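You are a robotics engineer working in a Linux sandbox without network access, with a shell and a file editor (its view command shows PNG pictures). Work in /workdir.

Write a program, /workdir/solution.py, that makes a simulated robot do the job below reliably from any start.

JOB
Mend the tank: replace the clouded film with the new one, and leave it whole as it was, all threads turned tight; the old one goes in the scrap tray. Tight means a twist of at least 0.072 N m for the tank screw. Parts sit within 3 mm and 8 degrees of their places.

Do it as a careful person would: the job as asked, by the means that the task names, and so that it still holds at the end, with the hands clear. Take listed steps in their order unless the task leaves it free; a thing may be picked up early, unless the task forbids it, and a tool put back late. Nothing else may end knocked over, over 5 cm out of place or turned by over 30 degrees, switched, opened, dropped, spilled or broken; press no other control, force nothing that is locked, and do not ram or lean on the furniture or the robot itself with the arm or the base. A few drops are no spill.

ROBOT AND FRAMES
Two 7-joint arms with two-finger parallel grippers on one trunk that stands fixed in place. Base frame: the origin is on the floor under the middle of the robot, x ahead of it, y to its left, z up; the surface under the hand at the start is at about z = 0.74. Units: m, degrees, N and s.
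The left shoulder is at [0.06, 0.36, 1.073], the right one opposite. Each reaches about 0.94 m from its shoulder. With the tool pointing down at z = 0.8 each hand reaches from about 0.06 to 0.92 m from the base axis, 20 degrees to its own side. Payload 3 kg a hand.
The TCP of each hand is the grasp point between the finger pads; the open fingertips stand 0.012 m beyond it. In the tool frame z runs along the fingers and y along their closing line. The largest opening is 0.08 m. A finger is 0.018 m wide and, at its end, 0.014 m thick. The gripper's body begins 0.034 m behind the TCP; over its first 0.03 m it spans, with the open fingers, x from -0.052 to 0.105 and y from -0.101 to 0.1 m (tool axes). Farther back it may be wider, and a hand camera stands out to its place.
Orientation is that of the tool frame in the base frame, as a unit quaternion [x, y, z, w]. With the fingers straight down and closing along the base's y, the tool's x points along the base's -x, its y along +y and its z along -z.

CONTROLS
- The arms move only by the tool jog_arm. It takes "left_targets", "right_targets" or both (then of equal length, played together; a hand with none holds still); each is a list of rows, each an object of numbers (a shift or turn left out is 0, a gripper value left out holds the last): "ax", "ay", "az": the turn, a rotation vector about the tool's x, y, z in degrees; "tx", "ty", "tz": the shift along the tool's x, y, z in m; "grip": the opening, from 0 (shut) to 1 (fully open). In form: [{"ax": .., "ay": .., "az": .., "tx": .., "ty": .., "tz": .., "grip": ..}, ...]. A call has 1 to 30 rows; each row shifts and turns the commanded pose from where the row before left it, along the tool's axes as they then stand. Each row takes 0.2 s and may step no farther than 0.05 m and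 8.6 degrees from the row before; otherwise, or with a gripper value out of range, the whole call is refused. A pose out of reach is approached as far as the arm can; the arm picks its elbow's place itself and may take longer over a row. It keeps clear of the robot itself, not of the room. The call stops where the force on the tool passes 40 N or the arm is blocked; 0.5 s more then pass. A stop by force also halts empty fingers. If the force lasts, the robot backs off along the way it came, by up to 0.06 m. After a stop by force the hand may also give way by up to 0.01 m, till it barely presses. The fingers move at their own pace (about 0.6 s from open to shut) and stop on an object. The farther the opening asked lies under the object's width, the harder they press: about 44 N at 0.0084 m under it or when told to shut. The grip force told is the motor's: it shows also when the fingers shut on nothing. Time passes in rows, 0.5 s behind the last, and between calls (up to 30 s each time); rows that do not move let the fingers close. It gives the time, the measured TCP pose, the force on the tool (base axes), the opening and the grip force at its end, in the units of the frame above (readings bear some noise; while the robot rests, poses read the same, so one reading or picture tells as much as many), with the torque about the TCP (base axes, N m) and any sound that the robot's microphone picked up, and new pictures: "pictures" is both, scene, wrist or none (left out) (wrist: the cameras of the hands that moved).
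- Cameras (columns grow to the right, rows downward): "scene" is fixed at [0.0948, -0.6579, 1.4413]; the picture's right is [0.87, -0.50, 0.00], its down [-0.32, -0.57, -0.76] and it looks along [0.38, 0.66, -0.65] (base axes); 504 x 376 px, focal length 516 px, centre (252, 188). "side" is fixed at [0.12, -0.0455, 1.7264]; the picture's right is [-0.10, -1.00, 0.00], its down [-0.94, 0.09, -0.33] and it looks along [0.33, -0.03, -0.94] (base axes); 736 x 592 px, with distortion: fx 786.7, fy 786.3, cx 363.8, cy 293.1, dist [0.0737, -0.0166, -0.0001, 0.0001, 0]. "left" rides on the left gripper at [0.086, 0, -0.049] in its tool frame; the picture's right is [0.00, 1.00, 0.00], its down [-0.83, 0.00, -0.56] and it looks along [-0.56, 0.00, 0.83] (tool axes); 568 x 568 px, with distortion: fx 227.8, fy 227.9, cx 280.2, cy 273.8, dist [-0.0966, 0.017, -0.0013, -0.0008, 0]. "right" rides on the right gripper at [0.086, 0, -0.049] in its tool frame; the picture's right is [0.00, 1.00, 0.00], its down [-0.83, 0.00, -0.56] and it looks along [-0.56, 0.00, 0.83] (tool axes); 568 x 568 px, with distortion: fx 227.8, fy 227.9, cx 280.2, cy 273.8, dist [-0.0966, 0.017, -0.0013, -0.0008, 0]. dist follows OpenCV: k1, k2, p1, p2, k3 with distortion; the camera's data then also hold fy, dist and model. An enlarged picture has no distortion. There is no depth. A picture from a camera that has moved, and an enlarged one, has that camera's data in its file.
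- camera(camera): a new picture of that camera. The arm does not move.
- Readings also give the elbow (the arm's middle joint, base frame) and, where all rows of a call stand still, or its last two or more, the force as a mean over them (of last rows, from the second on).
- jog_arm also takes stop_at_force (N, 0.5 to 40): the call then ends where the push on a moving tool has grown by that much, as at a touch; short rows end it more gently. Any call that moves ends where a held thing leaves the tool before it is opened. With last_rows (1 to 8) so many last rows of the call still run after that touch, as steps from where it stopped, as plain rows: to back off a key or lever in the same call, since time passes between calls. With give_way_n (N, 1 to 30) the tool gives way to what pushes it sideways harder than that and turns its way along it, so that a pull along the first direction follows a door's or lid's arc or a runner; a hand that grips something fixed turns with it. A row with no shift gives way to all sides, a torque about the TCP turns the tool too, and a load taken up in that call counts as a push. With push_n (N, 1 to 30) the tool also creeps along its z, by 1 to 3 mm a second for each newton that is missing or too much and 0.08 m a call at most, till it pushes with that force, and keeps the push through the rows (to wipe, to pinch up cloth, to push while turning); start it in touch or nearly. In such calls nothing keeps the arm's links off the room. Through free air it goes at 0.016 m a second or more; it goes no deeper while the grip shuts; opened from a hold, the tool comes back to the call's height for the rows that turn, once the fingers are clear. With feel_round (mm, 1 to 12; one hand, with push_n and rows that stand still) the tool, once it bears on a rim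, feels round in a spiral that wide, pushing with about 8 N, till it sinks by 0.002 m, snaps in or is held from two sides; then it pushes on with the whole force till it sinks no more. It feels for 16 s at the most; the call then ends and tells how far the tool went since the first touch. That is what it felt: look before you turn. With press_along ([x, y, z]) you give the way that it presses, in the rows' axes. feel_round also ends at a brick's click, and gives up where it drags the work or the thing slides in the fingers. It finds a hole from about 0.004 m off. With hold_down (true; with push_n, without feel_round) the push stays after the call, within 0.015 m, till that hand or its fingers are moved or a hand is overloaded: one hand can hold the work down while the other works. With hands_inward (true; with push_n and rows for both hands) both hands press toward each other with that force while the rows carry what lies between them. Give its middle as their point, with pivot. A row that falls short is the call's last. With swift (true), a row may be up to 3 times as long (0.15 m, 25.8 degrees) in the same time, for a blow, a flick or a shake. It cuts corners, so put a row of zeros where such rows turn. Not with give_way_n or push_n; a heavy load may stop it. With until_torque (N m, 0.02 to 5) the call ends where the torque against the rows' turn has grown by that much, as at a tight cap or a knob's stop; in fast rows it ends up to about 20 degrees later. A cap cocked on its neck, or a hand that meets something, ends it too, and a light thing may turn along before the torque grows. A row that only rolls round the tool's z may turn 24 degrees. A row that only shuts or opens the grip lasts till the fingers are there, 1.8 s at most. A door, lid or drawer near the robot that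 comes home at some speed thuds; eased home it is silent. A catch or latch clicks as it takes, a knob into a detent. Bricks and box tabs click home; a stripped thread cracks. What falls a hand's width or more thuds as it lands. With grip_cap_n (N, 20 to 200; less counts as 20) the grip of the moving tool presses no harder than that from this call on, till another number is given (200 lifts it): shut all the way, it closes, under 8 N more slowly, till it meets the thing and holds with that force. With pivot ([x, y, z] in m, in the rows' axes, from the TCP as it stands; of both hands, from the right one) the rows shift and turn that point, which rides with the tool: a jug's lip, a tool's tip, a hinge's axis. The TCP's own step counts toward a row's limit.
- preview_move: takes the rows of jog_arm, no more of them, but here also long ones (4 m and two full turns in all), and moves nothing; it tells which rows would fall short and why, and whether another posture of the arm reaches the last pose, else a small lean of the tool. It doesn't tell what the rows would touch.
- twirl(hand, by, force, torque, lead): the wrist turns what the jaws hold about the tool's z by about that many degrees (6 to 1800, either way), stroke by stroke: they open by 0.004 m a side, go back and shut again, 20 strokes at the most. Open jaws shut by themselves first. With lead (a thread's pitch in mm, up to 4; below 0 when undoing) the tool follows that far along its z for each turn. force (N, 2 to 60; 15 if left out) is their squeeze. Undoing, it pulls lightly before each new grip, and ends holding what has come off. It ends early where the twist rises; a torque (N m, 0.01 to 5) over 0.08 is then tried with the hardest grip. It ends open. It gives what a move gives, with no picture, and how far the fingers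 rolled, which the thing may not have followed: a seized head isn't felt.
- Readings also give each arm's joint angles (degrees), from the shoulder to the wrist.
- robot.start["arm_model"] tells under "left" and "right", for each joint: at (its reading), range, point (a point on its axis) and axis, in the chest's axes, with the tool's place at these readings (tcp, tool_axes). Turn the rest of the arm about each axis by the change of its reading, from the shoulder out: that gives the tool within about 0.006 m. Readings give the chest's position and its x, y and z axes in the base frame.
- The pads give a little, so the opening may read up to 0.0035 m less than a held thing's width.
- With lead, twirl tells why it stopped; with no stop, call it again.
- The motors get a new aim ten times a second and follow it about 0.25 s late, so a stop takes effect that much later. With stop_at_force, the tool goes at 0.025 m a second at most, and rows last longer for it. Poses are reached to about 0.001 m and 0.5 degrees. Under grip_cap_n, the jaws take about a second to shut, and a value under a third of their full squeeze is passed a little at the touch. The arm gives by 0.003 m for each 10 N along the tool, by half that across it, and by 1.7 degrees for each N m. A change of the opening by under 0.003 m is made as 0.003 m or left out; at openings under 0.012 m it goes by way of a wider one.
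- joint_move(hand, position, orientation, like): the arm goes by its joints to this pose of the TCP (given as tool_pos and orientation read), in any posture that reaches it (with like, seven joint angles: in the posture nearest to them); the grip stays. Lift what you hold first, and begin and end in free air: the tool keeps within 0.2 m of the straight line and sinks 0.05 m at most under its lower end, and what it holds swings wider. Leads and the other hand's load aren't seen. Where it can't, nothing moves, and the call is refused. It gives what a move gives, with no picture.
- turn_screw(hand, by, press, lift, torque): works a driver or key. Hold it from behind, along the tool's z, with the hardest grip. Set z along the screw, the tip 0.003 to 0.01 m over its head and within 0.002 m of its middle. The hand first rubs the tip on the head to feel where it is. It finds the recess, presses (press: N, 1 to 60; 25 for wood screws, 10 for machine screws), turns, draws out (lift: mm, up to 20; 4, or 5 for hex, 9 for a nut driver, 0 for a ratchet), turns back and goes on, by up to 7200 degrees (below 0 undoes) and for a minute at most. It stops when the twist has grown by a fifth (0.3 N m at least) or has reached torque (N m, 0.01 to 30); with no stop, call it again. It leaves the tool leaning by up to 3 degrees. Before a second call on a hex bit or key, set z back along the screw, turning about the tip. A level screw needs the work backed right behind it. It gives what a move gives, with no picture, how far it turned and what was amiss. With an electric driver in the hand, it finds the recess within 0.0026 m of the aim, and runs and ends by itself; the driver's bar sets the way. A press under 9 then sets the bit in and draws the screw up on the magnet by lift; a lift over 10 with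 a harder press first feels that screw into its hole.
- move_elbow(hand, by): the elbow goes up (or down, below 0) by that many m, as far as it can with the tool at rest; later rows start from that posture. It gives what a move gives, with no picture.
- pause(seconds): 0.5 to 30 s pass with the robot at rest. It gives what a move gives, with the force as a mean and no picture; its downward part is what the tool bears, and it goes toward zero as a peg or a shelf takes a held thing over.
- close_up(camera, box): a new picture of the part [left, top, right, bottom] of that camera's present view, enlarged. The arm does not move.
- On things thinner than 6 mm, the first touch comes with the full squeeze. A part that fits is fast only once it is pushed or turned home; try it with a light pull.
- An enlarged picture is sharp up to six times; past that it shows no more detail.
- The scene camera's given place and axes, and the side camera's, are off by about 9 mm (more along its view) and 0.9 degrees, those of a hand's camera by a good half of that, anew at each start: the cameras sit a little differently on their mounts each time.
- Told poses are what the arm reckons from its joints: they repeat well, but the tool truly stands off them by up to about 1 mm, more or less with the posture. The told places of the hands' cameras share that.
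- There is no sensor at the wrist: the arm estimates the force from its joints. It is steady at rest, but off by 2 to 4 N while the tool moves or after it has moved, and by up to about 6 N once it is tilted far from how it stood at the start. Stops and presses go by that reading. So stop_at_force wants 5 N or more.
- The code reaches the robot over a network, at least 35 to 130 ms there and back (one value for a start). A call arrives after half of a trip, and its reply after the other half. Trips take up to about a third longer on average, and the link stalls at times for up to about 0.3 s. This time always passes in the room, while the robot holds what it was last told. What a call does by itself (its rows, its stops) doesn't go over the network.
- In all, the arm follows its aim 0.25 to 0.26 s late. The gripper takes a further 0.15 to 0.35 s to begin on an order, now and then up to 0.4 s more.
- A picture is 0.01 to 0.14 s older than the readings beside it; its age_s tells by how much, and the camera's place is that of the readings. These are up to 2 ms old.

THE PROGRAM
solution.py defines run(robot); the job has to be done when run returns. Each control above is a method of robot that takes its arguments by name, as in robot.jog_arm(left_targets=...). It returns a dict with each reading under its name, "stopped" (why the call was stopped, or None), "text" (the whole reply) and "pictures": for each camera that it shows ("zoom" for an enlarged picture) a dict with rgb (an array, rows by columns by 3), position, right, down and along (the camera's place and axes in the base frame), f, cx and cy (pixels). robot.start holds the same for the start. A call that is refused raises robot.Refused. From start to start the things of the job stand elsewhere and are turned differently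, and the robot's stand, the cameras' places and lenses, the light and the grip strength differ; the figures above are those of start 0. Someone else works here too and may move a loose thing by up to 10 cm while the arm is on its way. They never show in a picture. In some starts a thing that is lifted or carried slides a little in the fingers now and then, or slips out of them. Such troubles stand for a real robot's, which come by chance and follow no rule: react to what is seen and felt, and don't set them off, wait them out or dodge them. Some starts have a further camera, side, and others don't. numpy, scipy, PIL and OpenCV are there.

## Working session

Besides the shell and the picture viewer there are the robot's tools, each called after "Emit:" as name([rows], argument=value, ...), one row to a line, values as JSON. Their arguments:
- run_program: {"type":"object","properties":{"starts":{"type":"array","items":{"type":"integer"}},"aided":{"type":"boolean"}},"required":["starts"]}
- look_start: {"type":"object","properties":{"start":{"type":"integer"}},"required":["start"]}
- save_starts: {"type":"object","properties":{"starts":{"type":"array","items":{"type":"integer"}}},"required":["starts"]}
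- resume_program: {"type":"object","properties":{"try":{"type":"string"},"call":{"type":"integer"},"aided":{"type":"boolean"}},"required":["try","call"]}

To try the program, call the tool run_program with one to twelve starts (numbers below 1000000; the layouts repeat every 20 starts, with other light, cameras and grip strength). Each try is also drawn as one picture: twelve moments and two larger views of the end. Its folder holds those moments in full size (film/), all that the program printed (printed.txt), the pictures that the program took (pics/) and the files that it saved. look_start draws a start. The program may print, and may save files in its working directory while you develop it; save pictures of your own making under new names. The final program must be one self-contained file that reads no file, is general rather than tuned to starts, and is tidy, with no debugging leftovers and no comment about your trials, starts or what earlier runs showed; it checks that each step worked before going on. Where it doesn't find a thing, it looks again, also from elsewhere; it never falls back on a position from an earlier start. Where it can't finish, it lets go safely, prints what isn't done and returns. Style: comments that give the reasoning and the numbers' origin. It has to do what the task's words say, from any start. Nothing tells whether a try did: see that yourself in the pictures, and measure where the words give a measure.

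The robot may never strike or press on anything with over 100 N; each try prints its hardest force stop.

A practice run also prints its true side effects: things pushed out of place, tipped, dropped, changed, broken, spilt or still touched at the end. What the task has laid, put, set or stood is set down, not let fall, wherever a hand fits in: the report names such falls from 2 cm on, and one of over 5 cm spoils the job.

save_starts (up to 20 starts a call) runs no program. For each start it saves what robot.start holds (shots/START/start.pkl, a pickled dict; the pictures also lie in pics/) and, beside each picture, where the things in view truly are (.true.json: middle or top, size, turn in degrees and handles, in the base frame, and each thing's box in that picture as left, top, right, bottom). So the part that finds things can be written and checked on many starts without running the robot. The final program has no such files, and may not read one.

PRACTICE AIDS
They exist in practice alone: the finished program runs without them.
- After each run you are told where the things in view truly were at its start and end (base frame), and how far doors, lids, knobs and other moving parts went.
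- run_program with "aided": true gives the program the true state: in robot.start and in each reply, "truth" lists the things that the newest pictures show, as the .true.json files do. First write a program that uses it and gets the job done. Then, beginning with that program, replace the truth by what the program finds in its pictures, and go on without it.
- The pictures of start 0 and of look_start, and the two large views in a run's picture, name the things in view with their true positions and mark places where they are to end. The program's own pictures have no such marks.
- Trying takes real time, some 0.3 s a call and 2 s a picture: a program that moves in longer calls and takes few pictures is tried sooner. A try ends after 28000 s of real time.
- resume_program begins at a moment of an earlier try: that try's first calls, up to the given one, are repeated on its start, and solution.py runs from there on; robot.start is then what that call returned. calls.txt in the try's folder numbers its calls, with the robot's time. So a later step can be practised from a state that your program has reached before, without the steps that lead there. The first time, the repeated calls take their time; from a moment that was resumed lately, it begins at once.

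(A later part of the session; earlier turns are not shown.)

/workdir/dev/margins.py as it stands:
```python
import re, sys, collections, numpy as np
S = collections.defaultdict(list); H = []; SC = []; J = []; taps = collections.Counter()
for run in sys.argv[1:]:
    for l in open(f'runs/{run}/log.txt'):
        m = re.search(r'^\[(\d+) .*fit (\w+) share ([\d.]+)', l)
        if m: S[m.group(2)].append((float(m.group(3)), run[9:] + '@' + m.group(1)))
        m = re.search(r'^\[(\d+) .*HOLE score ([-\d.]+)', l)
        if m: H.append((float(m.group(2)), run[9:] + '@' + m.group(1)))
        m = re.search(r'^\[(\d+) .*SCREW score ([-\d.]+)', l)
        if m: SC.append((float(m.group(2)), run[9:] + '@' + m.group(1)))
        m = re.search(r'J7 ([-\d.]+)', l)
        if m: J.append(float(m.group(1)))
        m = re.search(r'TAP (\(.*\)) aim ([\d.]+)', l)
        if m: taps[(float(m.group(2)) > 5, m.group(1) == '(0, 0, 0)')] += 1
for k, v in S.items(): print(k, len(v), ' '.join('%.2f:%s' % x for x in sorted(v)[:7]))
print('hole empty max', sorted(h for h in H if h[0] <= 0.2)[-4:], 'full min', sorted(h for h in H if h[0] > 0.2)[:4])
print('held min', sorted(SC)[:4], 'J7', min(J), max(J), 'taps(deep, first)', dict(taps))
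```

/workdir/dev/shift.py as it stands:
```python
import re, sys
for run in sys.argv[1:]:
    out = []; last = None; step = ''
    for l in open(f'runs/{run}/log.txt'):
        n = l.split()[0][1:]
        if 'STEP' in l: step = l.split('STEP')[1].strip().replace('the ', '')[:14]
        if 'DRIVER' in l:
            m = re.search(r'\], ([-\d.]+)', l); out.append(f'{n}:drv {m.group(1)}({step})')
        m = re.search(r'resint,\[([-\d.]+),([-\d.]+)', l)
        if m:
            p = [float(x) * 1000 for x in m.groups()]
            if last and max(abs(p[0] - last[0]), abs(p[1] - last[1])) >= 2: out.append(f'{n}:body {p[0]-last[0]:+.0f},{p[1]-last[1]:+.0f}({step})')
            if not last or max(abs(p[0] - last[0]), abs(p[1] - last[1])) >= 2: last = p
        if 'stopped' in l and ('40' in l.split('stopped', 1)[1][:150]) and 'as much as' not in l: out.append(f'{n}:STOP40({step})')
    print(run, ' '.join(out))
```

Emit:
run_program(starts=[49,50,51,52,53,54,55,56,57,58,59,60], aided=true)

```text
start 49: the program ran to its end; ended at 1287 s after 629 calls; force stops 0; side effects: none; picture: runs/042_start49/film.png
truly, at the start (base frame, m): film middle [0.507, 0.319, 0.766], turned 76.0 degrees; blue clamp ring middle [0.63, 0.125, 0.782], turned -90.0 degrees; tank screw middle [0.583, 0.175, 0.78], turned -90.0 degrees; tank screw middle [0.583, 0.075, 0.78], turned -90.0 degrees; tank screw middle [0.677, 0.175, 0.78], turned -90.0 degrees; tank screw middle [0.677, 0.075, 0.78], turned -90.0 degrees; clouded film middle [0.63, 0.125, 0.783], turned -90.0 degrees; scrap tray top [0.6, -0.105, 0.753], turned 90.0 degrees; stubby screwdriver middle [0.435, -0.042, 0.797], turned 95.0 degrees; scrap tray middle [0.6, -0.105, 0.76], turned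 -90.0 degrees; resin tank body middle [0.63, 0.125, 0.769], turned -90.0 degrees; resin tank parts board middle [0.56, 0.125, 0.759], turned -90.0 degrees; folded teal t-shirt middle [0.576, 0.641, 0.769], turned -89.0 degrees; folded teal t-shirt middle [0.593, 0.646, 0.749], turned -91.0 degrees; resin tank leaflet middle [0.857, 0.104, 0.873], turned -95.0 degrees; teal work t-shirt middle [0.899, 0.516, 0.781], its own corners (two of the hem, then the upper outer ends) [[0.943, 0.651, 0.742], [0.917, 0.515, 0.741], [0.822, 0.602, 0.743], [0.977, 0.585, 0.741]], the middle of its top edge [0.89, 0.376, 0.749], 13% lying open
truly, at the end (base frame, m): film middle [0.626, 0.126, 0.783], turned -90.0 degrees; blue clamp ring middle [0.626, 0.126, 0.782], turned -90.0 degrees; tank screw middle [0.579, 0.176, 0.78], turned -45.0 degrees; tank screw middle [0.579, 0.076, 0.78], turned -92.0 degrees; tank screw middle [0.673, 0.176, 0.78], turned -54.0 degrees; tank screw middle [0.673, 0.076, 0.78], turned 135.0 degrees; clouded film middle [0.596, -0.104, 0.761], turned 0.0 degrees; scrap tray top [0.598, -0.104, 0.753], turned 90.0 degrees; stubby screwdriver middle [0.432, -0.041, 0.797], turned 95.0 degrees; folded teal t-shirt middle [0.576, 0.641, 0.769], turned -89.0 degrees; folded teal t-shirt middle [0.593, 0.646, 0.749], turned -91.0 degrees; scrap tray middle [0.598, -0.104, 0.76], turned -90.0 degrees
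The tank is mended.

start 50: the program ran to its end; ended at 1232 s after 606 calls; force stops 0; side effects: none; picture: runs/042_start50/film.png
truly, at the start (base frame, m): film middle [0.513, 0.386, 0.766], turned -170.0 degrees; blue clamp ring middle [0.53, 0.125, 0.782], turned -90.0 degrees; tank screw middle [0.483, 0.175, 0.78], turned -90.0 degrees; tank screw middle [0.483, 0.075, 0.78], turned -90.0 degrees; tank screw middle [0.577, 0.175, 0.78], turned -90.0 degrees; tank screw middle [0.577, 0.075, 0.78], turned -90.0 degrees; clouded film middle [0.53, 0.125, 0.783], turned -90.0 degrees; scrap tray top [0.5, -0.105, 0.753], turned 90.0 degrees; scrap tray middle [0.5, -0.105, 0.76], turned -90.0 degrees; resin tank leaflet middle [0.754, 0.112, 0.873], turned -89.0 degrees; resin tank body middle [0.53, 0.125, 0.769], turned -90.0 degrees; stubby screwdriver middle [0.335, -0.042, 0.797], turned 95.0 degrees; resin tank parts board middle [0.46, 0.125, 0.759], turned -90.0 degrees; teal work t-shirt middle [0.799, 0.516, 0.781], its own corners (two of the hem, then the upper outer ends) [[0.843, 0.651, 0.742], [0.817, 0.515, 0.741], [0.722, 0.601, 0.743], [0.877, 0.585, 0.741]], the middle of its top edge [0.79, 0.376, 0.749], 13% lying open; folded teal t-shirt middle [0.476, 0.641, 0.769], turned -89.0 degrees; folded teal t-shirt middle [0.493, 0.646, 0.749], turned -91.0 degrees
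truly, at the end (base frame, m): film middle [0.531, 0.133, 0.783], turned 91.0 degrees; blue clamp ring middle [0.531, 0.133, 0.782], turned -89.0 degrees; tank screw middle [0.484, 0.182, 0.78], turned -26.0 degrees; tank screw middle [0.485, 0.082, 0.78], turned -75.0 degrees; tank screw middle [0.578, 0.183, 0.78], turned -31.0 degrees; tank screw middle [0.579, 0.083, 0.78], turned -31.0 degrees; clouded film middle [0.499, -0.097, 0.761], turned 1.0 degrees; scrap tray top [0.503, -0.094, 0.753], turned 92.0 degrees; folded teal t-shirt middle [0.476, 0.641, 0.769], turned -89.0 degrees; folded teal t-shirt middle [0.493, 0.646, 0.749], turned -91.0 degrees; stubby screwdriver middle [0.338, -0.034, 0.797], turned 125.0 degrees; scrap tray middle [0.503, -0.094, 0.76], turned -88.0 degrees
The tank is mended.

start 51: the program ran to its end; ended at 1280 s after 635 calls; force stops 0; side effects: none; picture: runs/042_start51/film.png
truly, at the start (base frame, m): film middle [0.442, 0.306, 0.765], turned 56.0 degrees; blue clamp ring middle [0.53, 0.075, 0.782], turned -90.0 degrees; tank screw middle [0.483, 0.125, 0.78], turned -90.0 degrees; tank screw middle [0.483, 0.025, 0.78], turned -90.0 degrees; tank screw middle [0.577, 0.125, 0.78], turned -90.0 degrees; tank screw middle [0.577, 0.025, 0.78], turned -90.0 degrees; clouded film middle [0.53, 0.075, 0.783], turned -90.0 degrees; scrap tray top [0.5, -0.155, 0.753], turned 90.0 degrees; stubby screwdriver middle [0.335, -0.092, 0.797], turned 95.0 degrees; scrap tray middle [0.5, -0.155, 0.76], turned -90.0 degrees; resin tank body middle [0.53, 0.075, 0.769], turned -90.0 degrees; resin tank parts board middle [0.46, 0.075, 0.759], turned -90.0 degrees; folded teal t-shirt middle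 [0.476, 0.591, 0.769], turned -89.0 degrees; folded teal t-shirt middle [0.493, 0.596, 0.749], turned -91.0 degrees; resin tank leaflet middle [0.756, 0.095, 0.873], turned -95.0 degrees; teal work t-shirt middle [0.799, 0.466, 0.781], its own corners (two of the hem, then the upper outer ends) [[0.843, 0.601, 0.742], [0.817, 0.465, 0.741], [0.722, 0.551, 0.743], [0.877, 0.535, 0.741]], the middle of its top edge [0.79, 0.326, 0.749], 13% lying open
truly, at the end (base frame, m): film middle [0.526, 0.078, 0.783], turned -90.0 degrees; blue clamp ring middle [0.526, 0.078, 0.782], turned -90.0 degrees; tank screw middle [0.479, 0.128, 0.78], turned -23.0 degrees; tank screw middle [0.48, 0.028, 0.78], turned -103.0 degrees; tank screw middle [0.573, 0.129, 0.78], turned -96.0 degrees; tank screw middle [0.574, 0.029, 0.78], turned -31.0 degrees; clouded film middle [0.498, -0.153, 0.761], turned 1.0 degrees; scrap tray top [0.498, -0.152, 0.753], turned 90.0 degrees; folded teal t-shirt middle [0.476, 0.591, 0.769], turned -89.0 degrees; stubby screwdriver middle [0.332, -0.089, 0.797], turned 95.0 degrees; folded teal t-shirt middle [0.493, 0.596, 0.749], turned -91.0 degrees; scrap tray middle [0.498, -0.152, 0.76], turned -90.0 degrees
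The tank is mended.

start 52: the program ran to its end; ended at 1252 s after 612 calls; force stops 1, the hardest at 40 N; side effects: none; picture: runs/042_start52/film.png
truly, at the start (base frame, m): film middle [0.551, 0.373, 0.766], turned -15.0 degrees; blue clamp ring middle [0.58, 0.125, 0.782], turned -90.0 degrees; tank screw middle [0.533, 0.175, 0.78], turned -90.0 degrees; tank screw middle [0.533, 0.075, 0.78], turned -90.0 degrees; tank screw middle [0.627, 0.175, 0.78], turned -90.0 degrees; tank screw middle [0.627, 0.075, 0.78], turned -90.0 degrees; clouded film middle [0.58, 0.125, 0.783], turned -90.0 degrees; scrap tray top [0.55, -0.105, 0.753], turned 90.0 degrees; resin tank leaflet middle [0.813, 0.127, 0.873], turned -87.0 degrees; scrap tray middle [0.55, -0.105, 0.76], turned -90.0 degrees; resin tank body middle [0.58, 0.125, 0.769], turned -90.0 degrees; stubby screwdriver middle [0.385, -0.042, 0.797], turned 95.0 degrees; resin tank parts board middle [0.51, 0.125, 0.759], turned -90.0 degrees; folded teal t-shirt middle [0.526, 0.641, 0.769], turned -89.0 degrees; folded teal t-shirt middle [0.543, 0.646, 0.749], turned -91.0 degrees
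truly, at the end (base frame, m): film middle [0.581, 0.134, 0.783], turned -90.0 degrees; blue clamp ring middle [0.581, 0.134, 0.782], turned -90.0 degrees; tank screw middle [0.533, 0.183, 0.78], turned -146.0 degrees; tank screw middle [0.534, 0.083, 0.78], turned -140.0 degrees; tank screw middle [0.627, 0.184, 0.78], turned -147.0 degrees; tank screw middle [0.628, 0.084, 0.78], turned -139.0 degrees; clouded film middle [0.55, -0.097, 0.761], turned 0.0 degrees; scrap tray top [0.551, -0.098, 0.753], turned 90.0 degrees; folded teal t-shirt middle [0.526, 0.641, 0.769], turned -89.0 degrees; stubby screwdriver middle [0.386, -0.035, 0.797], turned 95.0 degrees; folded teal t-shirt middle [0.543, 0.646, 0.749], turned -91.0 degrees; scrap tray middle [0.551, -0.098, 0.76], turned -90.0 degrees
The tank is mended.

start 53: the program ran to its end; ended at 1222 s after 611 calls; force stops 0; side effects: none; picture: runs/042_start53/film.png
truly, at the start (base frame, m): film middle [0.526, 0.358, 0.766], turned -167.0 degrees; blue clamp ring middle [0.58, 0.125, 0.782], turned -90.0 degrees; tank screw middle [0.533, 0.175, 0.78], turned -90.0 degrees; tank screw middle [0.533, 0.075, 0.78], turned -90.0 degrees; tank screw middle [0.627, 0.175, 0.78], turned -90.0 degrees; tank screw middle [0.627, 0.075, 0.78], turned -90.0 degrees; clouded film middle [0.58, 0.125, 0.783], turned -90.0 degrees; scrap tray top [0.55, -0.105, 0.753], turned 90.0 degrees; scrap tray middle [0.55, -0.105, 0.76], turned -90.0 degrees; stubby screwdriver middle [0.385, -0.042, 0.797], turned 95.0 degrees; resin tank leaflet middle [0.808, 0.043, 0.873], turned -91.0 degrees; resin tank body middle [0.58, 0.125, 0.769], turned -90.0 degrees; resin tank parts board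 middle [0.51, 0.125, 0.759], turned -90.0 degrees; folded teal t-shirt middle [0.526, 0.641, 0.769], turned -89.0 degrees; teal work t-shirt middle [0.849, 0.516, 0.781], its own corners (two of the hem, then the upper outer ends) [[0.893, 0.651, 0.742], [0.867, 0.515, 0.741], [0.772, 0.602, 0.743], [0.927, 0.585, 0.741]], the middle of its top edge [0.84, 0.376, 0.749], 13% lying open; folded teal t-shirt middle [0.543, 0.646, 0.749], turned -91.0 degrees
truly, at the end (base frame, m): film middle [0.581, 0.135, 0.783], turned 90.0 degrees; blue clamp ring middle [0.581, 0.135, 0.782], turned -89.0 degrees; tank screw middle [0.534, 0.184, 0.78], turned -45.0 degrees; tank screw middle [0.535, 0.084, 0.78], turned -118.0 degrees; tank screw middle [0.628, 0.184, 0.78], turned -166.0 degrees; tank screw middle [0.629, 0.084, 0.78], turned -65.0 degrees; clouded film middle [0.55, -0.099, 0.761], turned 1.0 degrees; scrap tray top [0.552, -0.098, 0.753], turned 90.0 degrees; folded teal t-shirt middle [0.526, 0.641, 0.769], turned -89.0 degrees; stubby screwdriver middle [0.386, -0.035, 0.797], turned 95.0 degrees; folded teal t-shirt middle [0.543, 0.646, 0.749], turned -91.0 degrees; scrap tray middle [0.552, -0.098, 0.76], turned -90.0 degrees
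a screw is no longer held by its head; trying again
The tank is mended.

start 54: the program ran to its end; ended at 1252 s after 634 calls; force stops 0; side effects: none; picture: runs/042_start54/film.png
truly, at the start (base frame, m): film middle [0.528, 0.225, 0.766], turned 14.0 degrees; blue clamp ring middle [0.63, 0.025, 0.782], turned -90.0 degrees; tank screw middle [0.583, 0.075, 0.78], turned -90.0 degrees; tank screw middle [0.583, -0.025, 0.78], turned -90.0 degrees; tank screw middle [0.677, 0.075, 0.78], turned -90.0 degrees; tank screw middle [0.677, -0.025, 0.78], turned -90.0 degrees; clouded film middle [0.63, 0.025, 0.783], turned -90.0 degrees; scrap tray top [0.6, -0.205, 0.753], turned 90.0 degrees; scrap tray middle [0.6, -0.205, 0.76], turned -90.0 degrees; stubby screwdriver middle [0.435, -0.142, 0.797], turned 95.0 degrees; resin tank body middle [0.63, 0.025, 0.769], turned -90.0 degrees; resin tank leaflet middle [0.845, 0.012, 0.873], turned -88.0 degrees; resin tank parts board middle [0.56, 0.025, 0.759], turned -90.0 degrees; folded teal t-shirt middle [0.576, 0.541, 0.769], turned -89.0 degrees; folded teal t-shirt middle [0.593, 0.546, 0.749], turned -91.0 degrees
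truly, at the end (base frame, m): film middle [0.623, 0.023, 0.783], turned -90.0 degrees; blue clamp ring middle [0.623, 0.023, 0.782], turned -90.0 degrees; tank screw middle [0.577, 0.074, 0.78], turned 172.0 degrees; tank screw middle [0.576, -0.026, 0.78], turned -117.0 degrees; tank screw middle [0.671, 0.073, 0.78], turned -27.0 degrees; tank screw middle [0.67, -0.027, 0.78], turned 117.0 degrees; clouded film middle [0.594, -0.207, 0.761], turned 0.0 degrees; scrap tray top [0.596, -0.205, 0.753], turned 90.0 degrees; stubby screwdriver middle [0.427, -0.143, 0.797], turned 81.0 degrees; folded teal t-shirt middle [0.576, 0.541, 0.769], turned -89.0 degrees; folded teal t-shirt middle [0.593, 0.546, 0.749], turned -91.0 degrees; scrap tray middle [0.596, -0.205, 0.76], turned -90.0 degrees
The tank is mended.

start 55: the program ran to its end; ended at 1232 s after 628 calls; force stops 1, the hardest at 40 N; side effects: none; picture: runs/042_start55/film.png
truly, at the start (base frame, m): film middle [0.52, 0.17, 0.761], turned -92.0 degrees; blue clamp ring middle [0.53, -0.025, 0.782], turned -90.0 degrees; tank screw middle [0.483, 0.025, 0.78], turned -90.0 degrees; tank screw middle [0.483, -0.075, 0.78], turned -90.0 degrees; tank screw middle [0.577, 0.025, 0.78], turned -90.0 degrees; tank screw middle [0.577, -0.075, 0.78], turned -90.0 degrees; clouded film middle [0.53, -0.025, 0.783], turned -90.0 degrees; scrap tray top [0.5, -0.255, 0.753], turned 90.0 degrees; scrap tray middle [0.5, -0.255, 0.76], turned -90.0 degrees; stubby screwdriver middle [0.335, -0.192, 0.797], turned 95.0 degrees; folded teal t-shirt middle [0.476, 0.491, 0.769], turned -89.0 degrees; folded teal t-shirt middle [0.493, 0.496, 0.749], turned -91.0 degrees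; teal work t-shirt middle [0.799, 0.366, 0.781], its own corners (two of the hem, then the upper outer ends) [[0.843, 0.501, 0.742], [0.817, 0.365, 0.741], [0.722, 0.451, 0.743], [0.877, 0.435, 0.741]], the middle of its top edge [0.79, 0.226, 0.749], 13% lying open; resin tank body middle [0.53, -0.025, 0.769], turned -90.0 degrees; resin tank leaflet middle [0.748, -0.001, 0.873], turned -88.0 degrees; resin tank parts board middle [0.46, -0.025, 0.759], turned -90.0 degrees
truly, at the end (base frame, m): film middle [0.529, -0.022, 0.783], turned -90.0 degrees; blue clamp ring middle [0.529, -0.022, 0.782], turned -90.0 degrees; tank screw middle [0.483, 0.028, 0.78], turned -23.0 degrees; tank screw middle [0.483, -0.072, 0.78], turned -42.0 degrees; tank screw middle [0.577, 0.028, 0.78], turned -127.0 degrees; tank screw middle [0.577, -0.072, 0.78], turned -71.0 degrees; clouded film middle [0.497, -0.255, 0.761], turned 0.0 degrees; scrap tray top [0.501, -0.253, 0.753], turned 90.0 degrees; folded teal t-shirt middle [0.476, 0.491, 0.769], turned -89.0 degrees; stubby screwdriver middle [0.335, -0.19, 0.797], turned 95.0 degrees; folded teal t-shirt middle [0.493, 0.496, 0.749], turned -91.0 degrees; scrap tray middle [0.501, -0.253, 0.76], turned -90.0 degrees
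The tank is mended.

start 56: the program ran to its end; ended at 1366 s after 679 calls; force stops 0; side effects: none; picture: runs/042_start56/film.png
truly, at the start (base frame, m): film middle [0.491, 0.134, 0.765], turned -44.0 degrees; blue clamp ring middle [0.58, -0.075, 0.782], turned -90.0 degrees; tank screw middle [0.533, -0.025, 0.78], turned -90.0 degrees; tank screw middle [0.533, -0.125, 0.78], turned -90.0 degrees; tank screw middle [0.627, -0.025, 0.78], turned -90.0 degrees; tank screw middle [0.627, -0.125, 0.78], turned -90.0 degrees; clouded film middle [0.58, -0.075, 0.783], turned -90.0 degrees; scrap tray top [0.55, -0.305, 0.753], turned 90.0 degrees; stubby screwdriver middle [0.385, -0.242, 0.797], turned 95.0 degrees; scrap tray middle [0.55, -0.305, 0.76], turned -90.0 degrees; resin tank body middle [0.58, -0.075, 0.769], turned -90.0 degrees; folded teal t-shirt middle [0.527, 0.441, 0.769], turned -89.0 degrees; resin tank parts board middle [0.51, -0.075, 0.759], turned -90.0 degrees; resin tank leaflet middle [0.806, -0.083, 0.873], turned -94.0 degrees; folded teal t-shirt middle [0.544, 0.446, 0.749], turned -91.0 degrees
truly, at the end (base frame, m): film middle [0.582, -0.07, 0.783], turned -90.0 degrees; blue clamp ring middle [0.582, -0.07, 0.782], turned -90.0 degrees; tank screw middle [0.535, -0.021, 0.78], turned -70.0 degrees; tank screw middle [0.535, -0.121, 0.78], turned -117.0 degrees; tank screw middle [0.629, -0.02, 0.78], turned 129.0 degrees; tank screw middle [0.629, -0.12, 0.78], turned -25.0 degrees; clouded film middle [0.549, -0.301, 0.761], turned 0.0 degrees; scrap tray top [0.551, -0.301, 0.753], turned 90.0 degrees; stubby screwdriver middle [0.386, -0.238, 0.797], turned 95.0 degrees; folded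 teal t-shirt middle [0.527, 0.441, 0.769], turned -89.0 degrees; folded teal t-shirt middle [0.544, 0.446, 0.749], turned -91.0 degrees; scrap tray middle [0.551, -0.301, 0.76], turned -90.0 degrees
a screw does not go down; trying again
The tank is mended.

start 57: the program ran to its end; ended at 1212 s after 596 calls; force stops 0; side effects: none; picture: runs/042_start57/film.png
truly, at the start (base frame, m): film middle [0.478, 0.198, 0.762], turned -93.0 degrees; blue clamp ring middle [0.53, -0.025, 0.782], turned -90.0 degrees; tank screw middle [0.483, 0.025, 0.78], turned -90.0 degrees; tank screw middle [0.483, -0.075, 0.78], turned -90.0 degrees; tank screw middle [0.577, 0.025, 0.78], turned -90.0 degrees; tank screw middle [0.577, -0.075, 0.78], turned -90.0 degrees; clouded film middle [0.53, -0.025, 0.783], turned -90.0 degrees; scrap tray top [0.5, -0.255, 0.753], turned 90.0 degrees; scrap tray middle [0.5, -0.255, 0.76], turned -90.0 degrees; stubby screwdriver middle [0.335, -0.192, 0.797], turned 95.0 degrees; folded teal t-shirt middle [0.476, 0.491, 0.769], turned -89.0 degrees; folded teal t-shirt middle [0.493, 0.496, 0.749], turned -91.0 degrees; teal work t-shirt middle [0.799, 0.366, 0.781], its own corners (two of the hem, then the upper outer ends) [[0.843, 0.501, 0.742], [0.817, 0.365, 0.741], [0.722, 0.451, 0.743], [0.877, 0.435, 0.741]], the middle of its top edge [0.79, 0.226, 0.749], 13% lying open; resin tank body middle [0.53, -0.025, 0.769], turned -90.0 degrees; resin tank parts board middle [0.46, -0.025, 0.759], turned -90.0 degrees; resin tank leaflet middle [0.762, -0.016, 0.873], turned -91.0 degrees
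truly, at the end (base frame, m): film middle [0.531, -0.019, 0.783], turned -90.0 degrees; blue clamp ring middle [0.532, -0.019, 0.782], turned -90.0 degrees; tank screw middle [0.484, 0.03, 0.78], turned -25.0 degrees; tank screw middle [0.484, -0.07, 0.78], turned 17.0 degrees; tank screw middle [0.578, 0.031, 0.78], turned -92.0 degrees; tank screw middle [0.578, -0.069, 0.78], turned -178.0 degrees; clouded film middle [0.499, -0.252, 0.761], turned 0.0 degrees; scrap tray top [0.501, -0.251, 0.753], turned 90.0 degrees; folded teal t-shirt middle [0.476, 0.491, 0.769], turned -89.0 degrees; folded teal t-shirt middle [0.493, 0.496, 0.749], turned -91.0 degrees; stubby screwdriver middle [0.336, -0.188, 0.797], turned 95.0 degrees; scrap tray middle [0.501, -0.251, 0.76], turned -90.0 degrees
The tank is mended.

start 58: the program ran to its end; ended at 1281 s after 622 calls; force stops 0; side effects: none; picture: runs/042_start58/film.png
truly, at the start (base frame, m): film middle [0.549, 0.224, 0.764], turned 107.0 degrees; blue clamp ring middle [0.53, 0.025, 0.782], turned -90.0 degrees; tank screw middle [0.483, 0.075, 0.78], turned -90.0 degrees; tank screw middle [0.483, -0.025, 0.78], turned -90.0 degrees; tank screw middle [0.577, 0.075, 0.78], turned -90.0 degrees; tank screw middle [0.577, -0.025, 0.78], turned -90.0 degrees; clouded film middle [0.53, 0.025, 0.783], turned -90.0 degrees; scrap tray top [0.5, -0.205, 0.753], turned 90.0 degrees; teal work t-shirt middle [0.799, 0.415, 0.781], its own corners (two of the hem, then the upper outer ends) [[0.843, 0.551, 0.742], [0.817, 0.415, 0.741], [0.722, 0.501, 0.743], [0.878, 0.485, 0.741]], the middle of its top edge [0.79, 0.276, 0.749], 13% lying open; resin tank leaflet middle [0.759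, 0.041, 0.873], turned -92.0 degrees; stubby screwdriver middle [0.335, -0.142, 0.797], turned 95.0 degrees; scrap tray middle [0.5, -0.205, 0.76], turned -90.0 degrees; resin tank body middle [0.53, 0.025, 0.769], turned -90.0 degrees; folded teal t-shirt middle [0.477, 0.541, 0.769], turned -89.0 degrees; resin tank parts board middle [0.46, 0.025, 0.759], turned -90.0 degrees; folded teal t-shirt middle [0.494, 0.546, 0.749], turned -91.0 degrees
truly, at the end (base frame, m): film middle [0.531, 0.028, 0.783], turned 90.0 degrees; blue clamp ring middle [0.531, 0.028, 0.782], turned -90.0 degrees; tank screw middle [0.484, 0.078, 0.78], turned 153.0 degrees; tank screw middle [0.484, -0.022, 0.78], turned -179.0 degrees; tank screw middle [0.578, 0.078, 0.78], turned -100.0 degrees; tank screw middle [0.578, -0.022, 0.78], turned -110.0 degrees; clouded film middle [0.5, -0.204, 0.761], turned 0.0 degrees; scrap tray top [0.501, -0.203, 0.753], turned 90.0 degrees; folded teal t-shirt middle [0.477, 0.541, 0.769], turned -89.0 degrees; stubby screwdriver middle [0.336, -0.14, 0.797], turned 95.0 degrees; folded teal t-shirt middle [0.494, 0.546, 0.749], turned -91.0 degrees; scrap tray middle [0.501, -0.203, 0.76], turned -90.0 degrees
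The tank is mended.

start 59: the program ran to its end; ended at 1270 s after 617 calls; force stops 0; side effects: none; picture: runs/042_start59/film.png
truly, at the start (base frame, m): film middle [0.451, 0.202, 0.765], turned 173.0 degrees; blue clamp ring middle [0.53, 0.025, 0.782], turned -90.0 degrees; tank screw middle [0.483, 0.075, 0.78], turned -90.0 degrees; tank screw middle [0.483, -0.025, 0.78], turned -90.0 degrees; tank screw middle [0.577, 0.075, 0.78], turned -90.0 degrees; tank screw middle [0.577, -0.025, 0.78], turned -90.0 degrees; clouded film middle [0.53, 0.025, 0.783], turned -90.0 degrees; scrap tray top [0.5, -0.205, 0.753], turned 90.0 degrees; scrap tray middle [0.5, -0.205, 0.76], turned -90.0 degrees; stubby screwdriver middle [0.335, -0.142, 0.797], turned 95.0 degrees; folded teal t-shirt middle [0.477, 0.541, 0.769], turned -89.0 degrees; folded teal t-shirt middle [0.494, 0.546, 0.749], turned -91.0 degrees; resin tank body middle [0.53, 0.025, 0.769], turned -90.0 degrees; teal work t-shirt middle [0.799, 0.415, 0.781], its own corners (two of the hem, then the upper outer ends) [[0.843, 0.551, 0.742], [0.817, 0.415, 0.741], [0.722, 0.501, 0.743], [0.878, 0.485, 0.741]], the middle of its top edge [0.79, 0.276, 0.749], 13% lying open; resin tank leaflet middle [0.758, -0.015, 0.873], turned -90.0 degrees; resin tank parts board middle [0.46, 0.025, 0.759], turned -90.0 degrees
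truly, at the end (base frame, m): film middle [0.531, 0.032, 0.783], turned 90.0 degrees; blue clamp ring middle [0.531, 0.032, 0.782], turned -90.0 degrees; tank screw middle [0.483, 0.082, 0.78], turned -64.0 degrees; tank screw middle [0.484, -0.018, 0.78], turned -136.0 degrees; tank screw middle [0.577, 0.082, 0.78], turned 168.0 degrees; tank screw middle [0.578, -0.018, 0.78], turned 1.0 degrees; clouded film middle [0.5, -0.2, 0.761], turned 0.0 degrees; scrap tray top [0.501, -0.199, 0.753], turned 90.0 degrees; folded teal t-shirt middle [0.477, 0.541, 0.769], turned -89.0 degrees; folded teal t-shirt middle [0.494, 0.546, 0.749], turned -91.0 degrees; stubby screwdriver middle [0.336, -0.136, 0.797], turned 95.0 degrees; scrap tray middle [0.501, -0.199, 0.76], turned -90.0 degrees
The tank is mended.

start 60: the program ran to its end; ended at 1251 s after 609 calls; force stops 0; side effects: none; picture: runs/042_start60/film.png
truly, at the start (base frame, m): film middle [0.438, 0.14, 0.765], turned 82.0 degrees; blue clamp ring middle [0.53, -0.075, 0.782], turned -90.0 degrees; tank screw middle [0.483, -0.025, 0.78], turned -90.0 degrees; tank screw middle [0.483, -0.125, 0.78], turned -90.0 degrees; tank screw middle [0.577, -0.025, 0.78], turned -90.0 degrees; tank screw middle [0.577, -0.125, 0.78], turned -90.0 degrees; clouded film middle [0.53, -0.075, 0.783], turned -90.0 degrees; scrap tray top [0.5, -0.305, 0.753], turned 90.0 degrees; stubby screwdriver middle [0.335, -0.242, 0.797], turned 95.0 degrees; resin tank body middle [0.53, -0.075, 0.769], turned -90.0 degrees; resin tank parts board middle [0.46, -0.075, 0.759], turned -90.0 degrees; scrap tray middle [0.5, -0.305, 0.76], turned -90.0 degrees; resin tank leaflet middle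 [0.747, -0.097, 0.873], turned -92.0 degrees; teal work t-shirt middle [0.799, 0.315, 0.781], its own corners (two of the hem, then the upper outer ends) [[0.843, 0.451, 0.742], [0.817, 0.315, 0.741], [0.722, 0.401, 0.743], [0.878, 0.385, 0.741]], the middle of its top edge [0.79, 0.176, 0.749], 13% lying open; folded teal t-shirt middle [0.477, 0.441, 0.769], turned -89.0 degrees; folded teal t-shirt middle [0.494, 0.446, 0.749], turned -91.0 degrees
truly, at the end (base frame, m): film middle [0.528, -0.068, 0.783], turned -90.0 degrees; blue clamp ring middle [0.528, -0.068, 0.782], turned -90.0 degrees; tank screw middle [0.48, -0.019, 0.78], turned -25.0 degrees; tank screw middle [0.481, -0.119, 0.78], turned -158.0 degrees; tank screw middle [0.574, -0.018, 0.78], turned -141.0 degrees; tank screw middle [0.575, -0.118, 0.78], turned -78.0 degrees; clouded film middle [0.499, -0.299, 0.761], turned 0.0 degrees; scrap tray top [0.5, -0.3, 0.753], turned 90.0 degrees; folded teal t-shirt middle [0.477, 0.441, 0.769], turned -89.0 degrees; stubby screwdriver middle [0.334, -0.237, 0.797], turned 95.0 degrees; folded teal t-shirt middle [0.494, 0.446, 0.749], turned -91.0 degrees; scrap tray middle [0.5, -0.3, 0.76], turned -90.0 degrees
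The tank is mended.
```

```bash
cd /workdir; python dev/margins.py $(cd runs; ls -d 042*); python dev/shift.py 042_start50 042_start52 042_start55 042_start56; n=$(grep -n "does not go down" runs/042_start56/log.txt | cut -d: -f1); sed -n "$((n-48)),$((n+75))p" runs/042_start56/log.txt | grep -E "TAP|SCREW|HOLE|PRINT|MEASURED|STEP|stopped|truth" | sed -E 's/ +/ /g; s/M \[[^]]*\] //; s/paint.*//; s/J7.*//; s/\[ /[/g; s/err \[[^]]*\] //; s/\((film|clouded|bluecl|resint),[^)]*\),?//g; s/head \[[^]]*\] axis \[[^]]*\] //' | cut -c1-130
```

```text
clamp_ring 554 0.75:55@42 0.79:55@27 0.79:57@27 0.79:57@8 0.79:58@23 0.79:60@27 0.80:57@42
scrap_tray 24 1.00:49@167 1.00:49@195 1.00:50@168 1.00:50@194 1.00:51@168 1.00:51@195 1.00:52@161
clouded_film 60 0.85:52@178 0.88:55@182 0.89:51@185 0.89:52@174 0.89:52@182 0.90:53@184 0.90:60@175
new_film 89 0.85:51@201 0.85:54@212 0.86:53@203 0.89:54@198 0.89:54@222 0.90:53@195 0.90:54@206
tank_body 12 0.87:54@202 0.94:57@201 0.97:51@205 0.97:55@201 0.97:60@201 0.98:52@197 0.98:59@201
screw_strip 110 0.77:51@327 0.81:55@337 0.81:56@333 0.81:59@313 0.83:49@323 0.85:51@301 0.85:51@476
hole empty max [(0.1, '56@523'), (0.12, '53@404'), (0.12, '54@366'), (0.14, '53@457')] full min [(0.24, '53@157'), (0.26, '53@314'), (0.26, '53@383'), (0.26, '57@435')]
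held min [(0.42, '57@249'), (0.42, '57@301'), (0.43, '50@304'), (0.43, '51@292')] J7 -201.9 115.2 taps(deep, first) {(False, True): 97, (True, True): 97, (False, False): 29, (True, False): 20}
042_start50 4:drv 95.0(find tank) 104:body +1,+2(undo screws) 469:drv 110.0(put screws bac) 488:drv 117.0(drive screws i) 505:drv 118.0(drive screws i) 505:body +0,+2(drive screws i) 522:drv 119.0(drive screws i) 538:drv 120.0(tighten screws) 572:drv 122.0(tighten screws) 572:body +0,+2(tighten screws) 590:drv 124.0(tighten screws) 590:body +0,+2(tighten screws)
042_start52 4:drv 95.0(find tank) 81:body -1,+3(undo screws) 129:STOP40(take clamp rin) 378:body +2,+1(put screws bac) 529:body +0,+2(tighten screws) 592:body +0,+3(tighten screws)
042_start55 4:drv 95.0(find tank) 289:STOP40(take screws ou) 579:body +0,+2(tighten screws)
042_start56 4:drv 95.0(find tank) 536:body +2,+1(put screws bac) 597:body +0,+2(drive screws i) 663:body +0,+2(tighten screws)
[448 776] HOLE score 0.31 off [0.82 0.2 7.51] axis [0.04 0. -1. ]
[456 787] truth [(tanksc,[0.627,-0.024,0.8],22.0,5)]
[456 787] SCREW score 0.52 held [-0.47 -0.02 8.93 4.85 -0.94 0.04]
[457 789] TAP (0, 0, 0) aim 3.0 got 2.69
[459 790] truth [(tanksc,[0.628,-0.023,0.793],22.0,1)]
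[459 790] SCREW score 0.47 held [-1.97 0.07 9.89 4.38 -3.3 0.13]
[460 792] TAP (0, 0, 0) aim 13.4 got 8.39
[461 794] TAP (-1, 0, 0) aim 13.4 got 8.39
[462 796] TAP (1, 0, 0) aim 13.4 got 8.39
[463 799] TAP (0, -1, 0) aim 13.4 got 8.49
[464 801] TAP (0, 1, 0) aim 13.4 got 8.49
[465 803] TAP (-1, -1, 0) aim 13.4 got 8.68
[466 805] TAP (-1, 1, 0) aim 13.4 got 8.69
[467 808] TAP (1, -1, 0) aim 13.4 got 8.69
[468 810] TAP (1, 1, 0) aim 13.4 got 8.79
[469 812] TAP (-2, 0, 0) aim 13.4 got 8.99
[470 814] TAP (2, 0, 0) aim 13.4 got 8.69
[471 816] TAP (-2, -1, 0) aim 13.4 got 8.89
[472 818] TAP (-2, 1, 0) aim 13.4 got 8.99
[473 821] TAP (2, -1, 0) aim 13.4 got 9.08
[474 823] TAP (2, 1, 0) aim 13.4 got 9.09
[477 834] l 23 {'stop_at_force': 7} at [438.2 -56. 774.8] yaw 30 F [2.8 -0.8 1.2] open 7.7/38 
[479 836] PRINT a screw does not go down; trying again
[484 843] truth [(tanksc,[0.534,-0.024,0.784],-64.0,0),(tanksc,[0.441,-0.055,0.758],133.0,0),]
[486 844] HOLE score -0.03 off [-0.75 0.84 4.53] axis [-0.28 0.13 -0.95]
[492 850] HOLE score -0.06 off [0.09 1.42 5.66] axis [0.24 0.07 -0.97]
[502 865] MEASURED 2 [441.2 -54.72 766.81] [-0. -0.01 -1. ] miss 0.04 length 17.5
[510 881] truth [(tanksc,[0.629,-0.023,0.801],143.0,2)]
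[510 881] SCREW score 0.55 held [0.44 -0.06 8.88 2.42 -0.21 0. ]
[511 883] TAP (0, 0, 0) aim 3.0 got 1.81
[513 884] truth [(tanksc,[0.629,-0.023,0.793],143.0,0)]
[513 884] SCREW score 0.56 held [0.49 -0.05 8.84 2.35 -0.85 0.02]
[514 886] TAP (0, 0, 0) aim 13.4 got 12.31
[518 890] truth [(tanksc,[0.535,-0.024,0.784],-64.0,0),(tanksc,[0.397,0.09,0.758],-106.0,0),(tanksc,[0.629,-0.024,0.784],139.0,0)]
[518 890] HOLE score 0.30 off [-0.11 0.14 6.33] axis [0.04 0.02 -1. ]
[523 895] HOLE score 0.10 off [-0.22 2.11 1.37] axis [0.18 -0.28 -0.94]
[528 900] HOLE score 0.28 off [0.95 -0.02 7.45] axis [0.03 0.01 -1. ]
[536 912] truth [(tanksc,[0.535,-0.124,0.8],-105.0,2),(tanksc,[0.629,-0.124,0.784],-21.0,0),]
[536 912] SCREW score 0.57 held [-0.31 -0.05 8.56 1.79 -0.21 0. ]
[537 914] TAP (0, 0, 0) aim 3.0 got 2.54
[539 915] truth [(tanksc,[0.536,-0.124,0.793],-105.0,0)]
[539 915] SCREW score 0.57 held [-0.1 -0.05 8.4 1.86 -0.75 0.01]
[540 917] TAP (0, 0, 0) aim 13.4 got 12.24
[544 921] truth [(tanksc,[0.535,-0.124,0.784],-109.0,0),]
[544 921] HOLE score 0.33 off [-0.01 0.03 6.46] axis [0.01 0.01 -1. ]
[544 921] STEP drive the screws in
[549 925] HOLE score 0.33 off [-0.32 0.33 6.51] axis [0.02 0.01 -1. ]
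```

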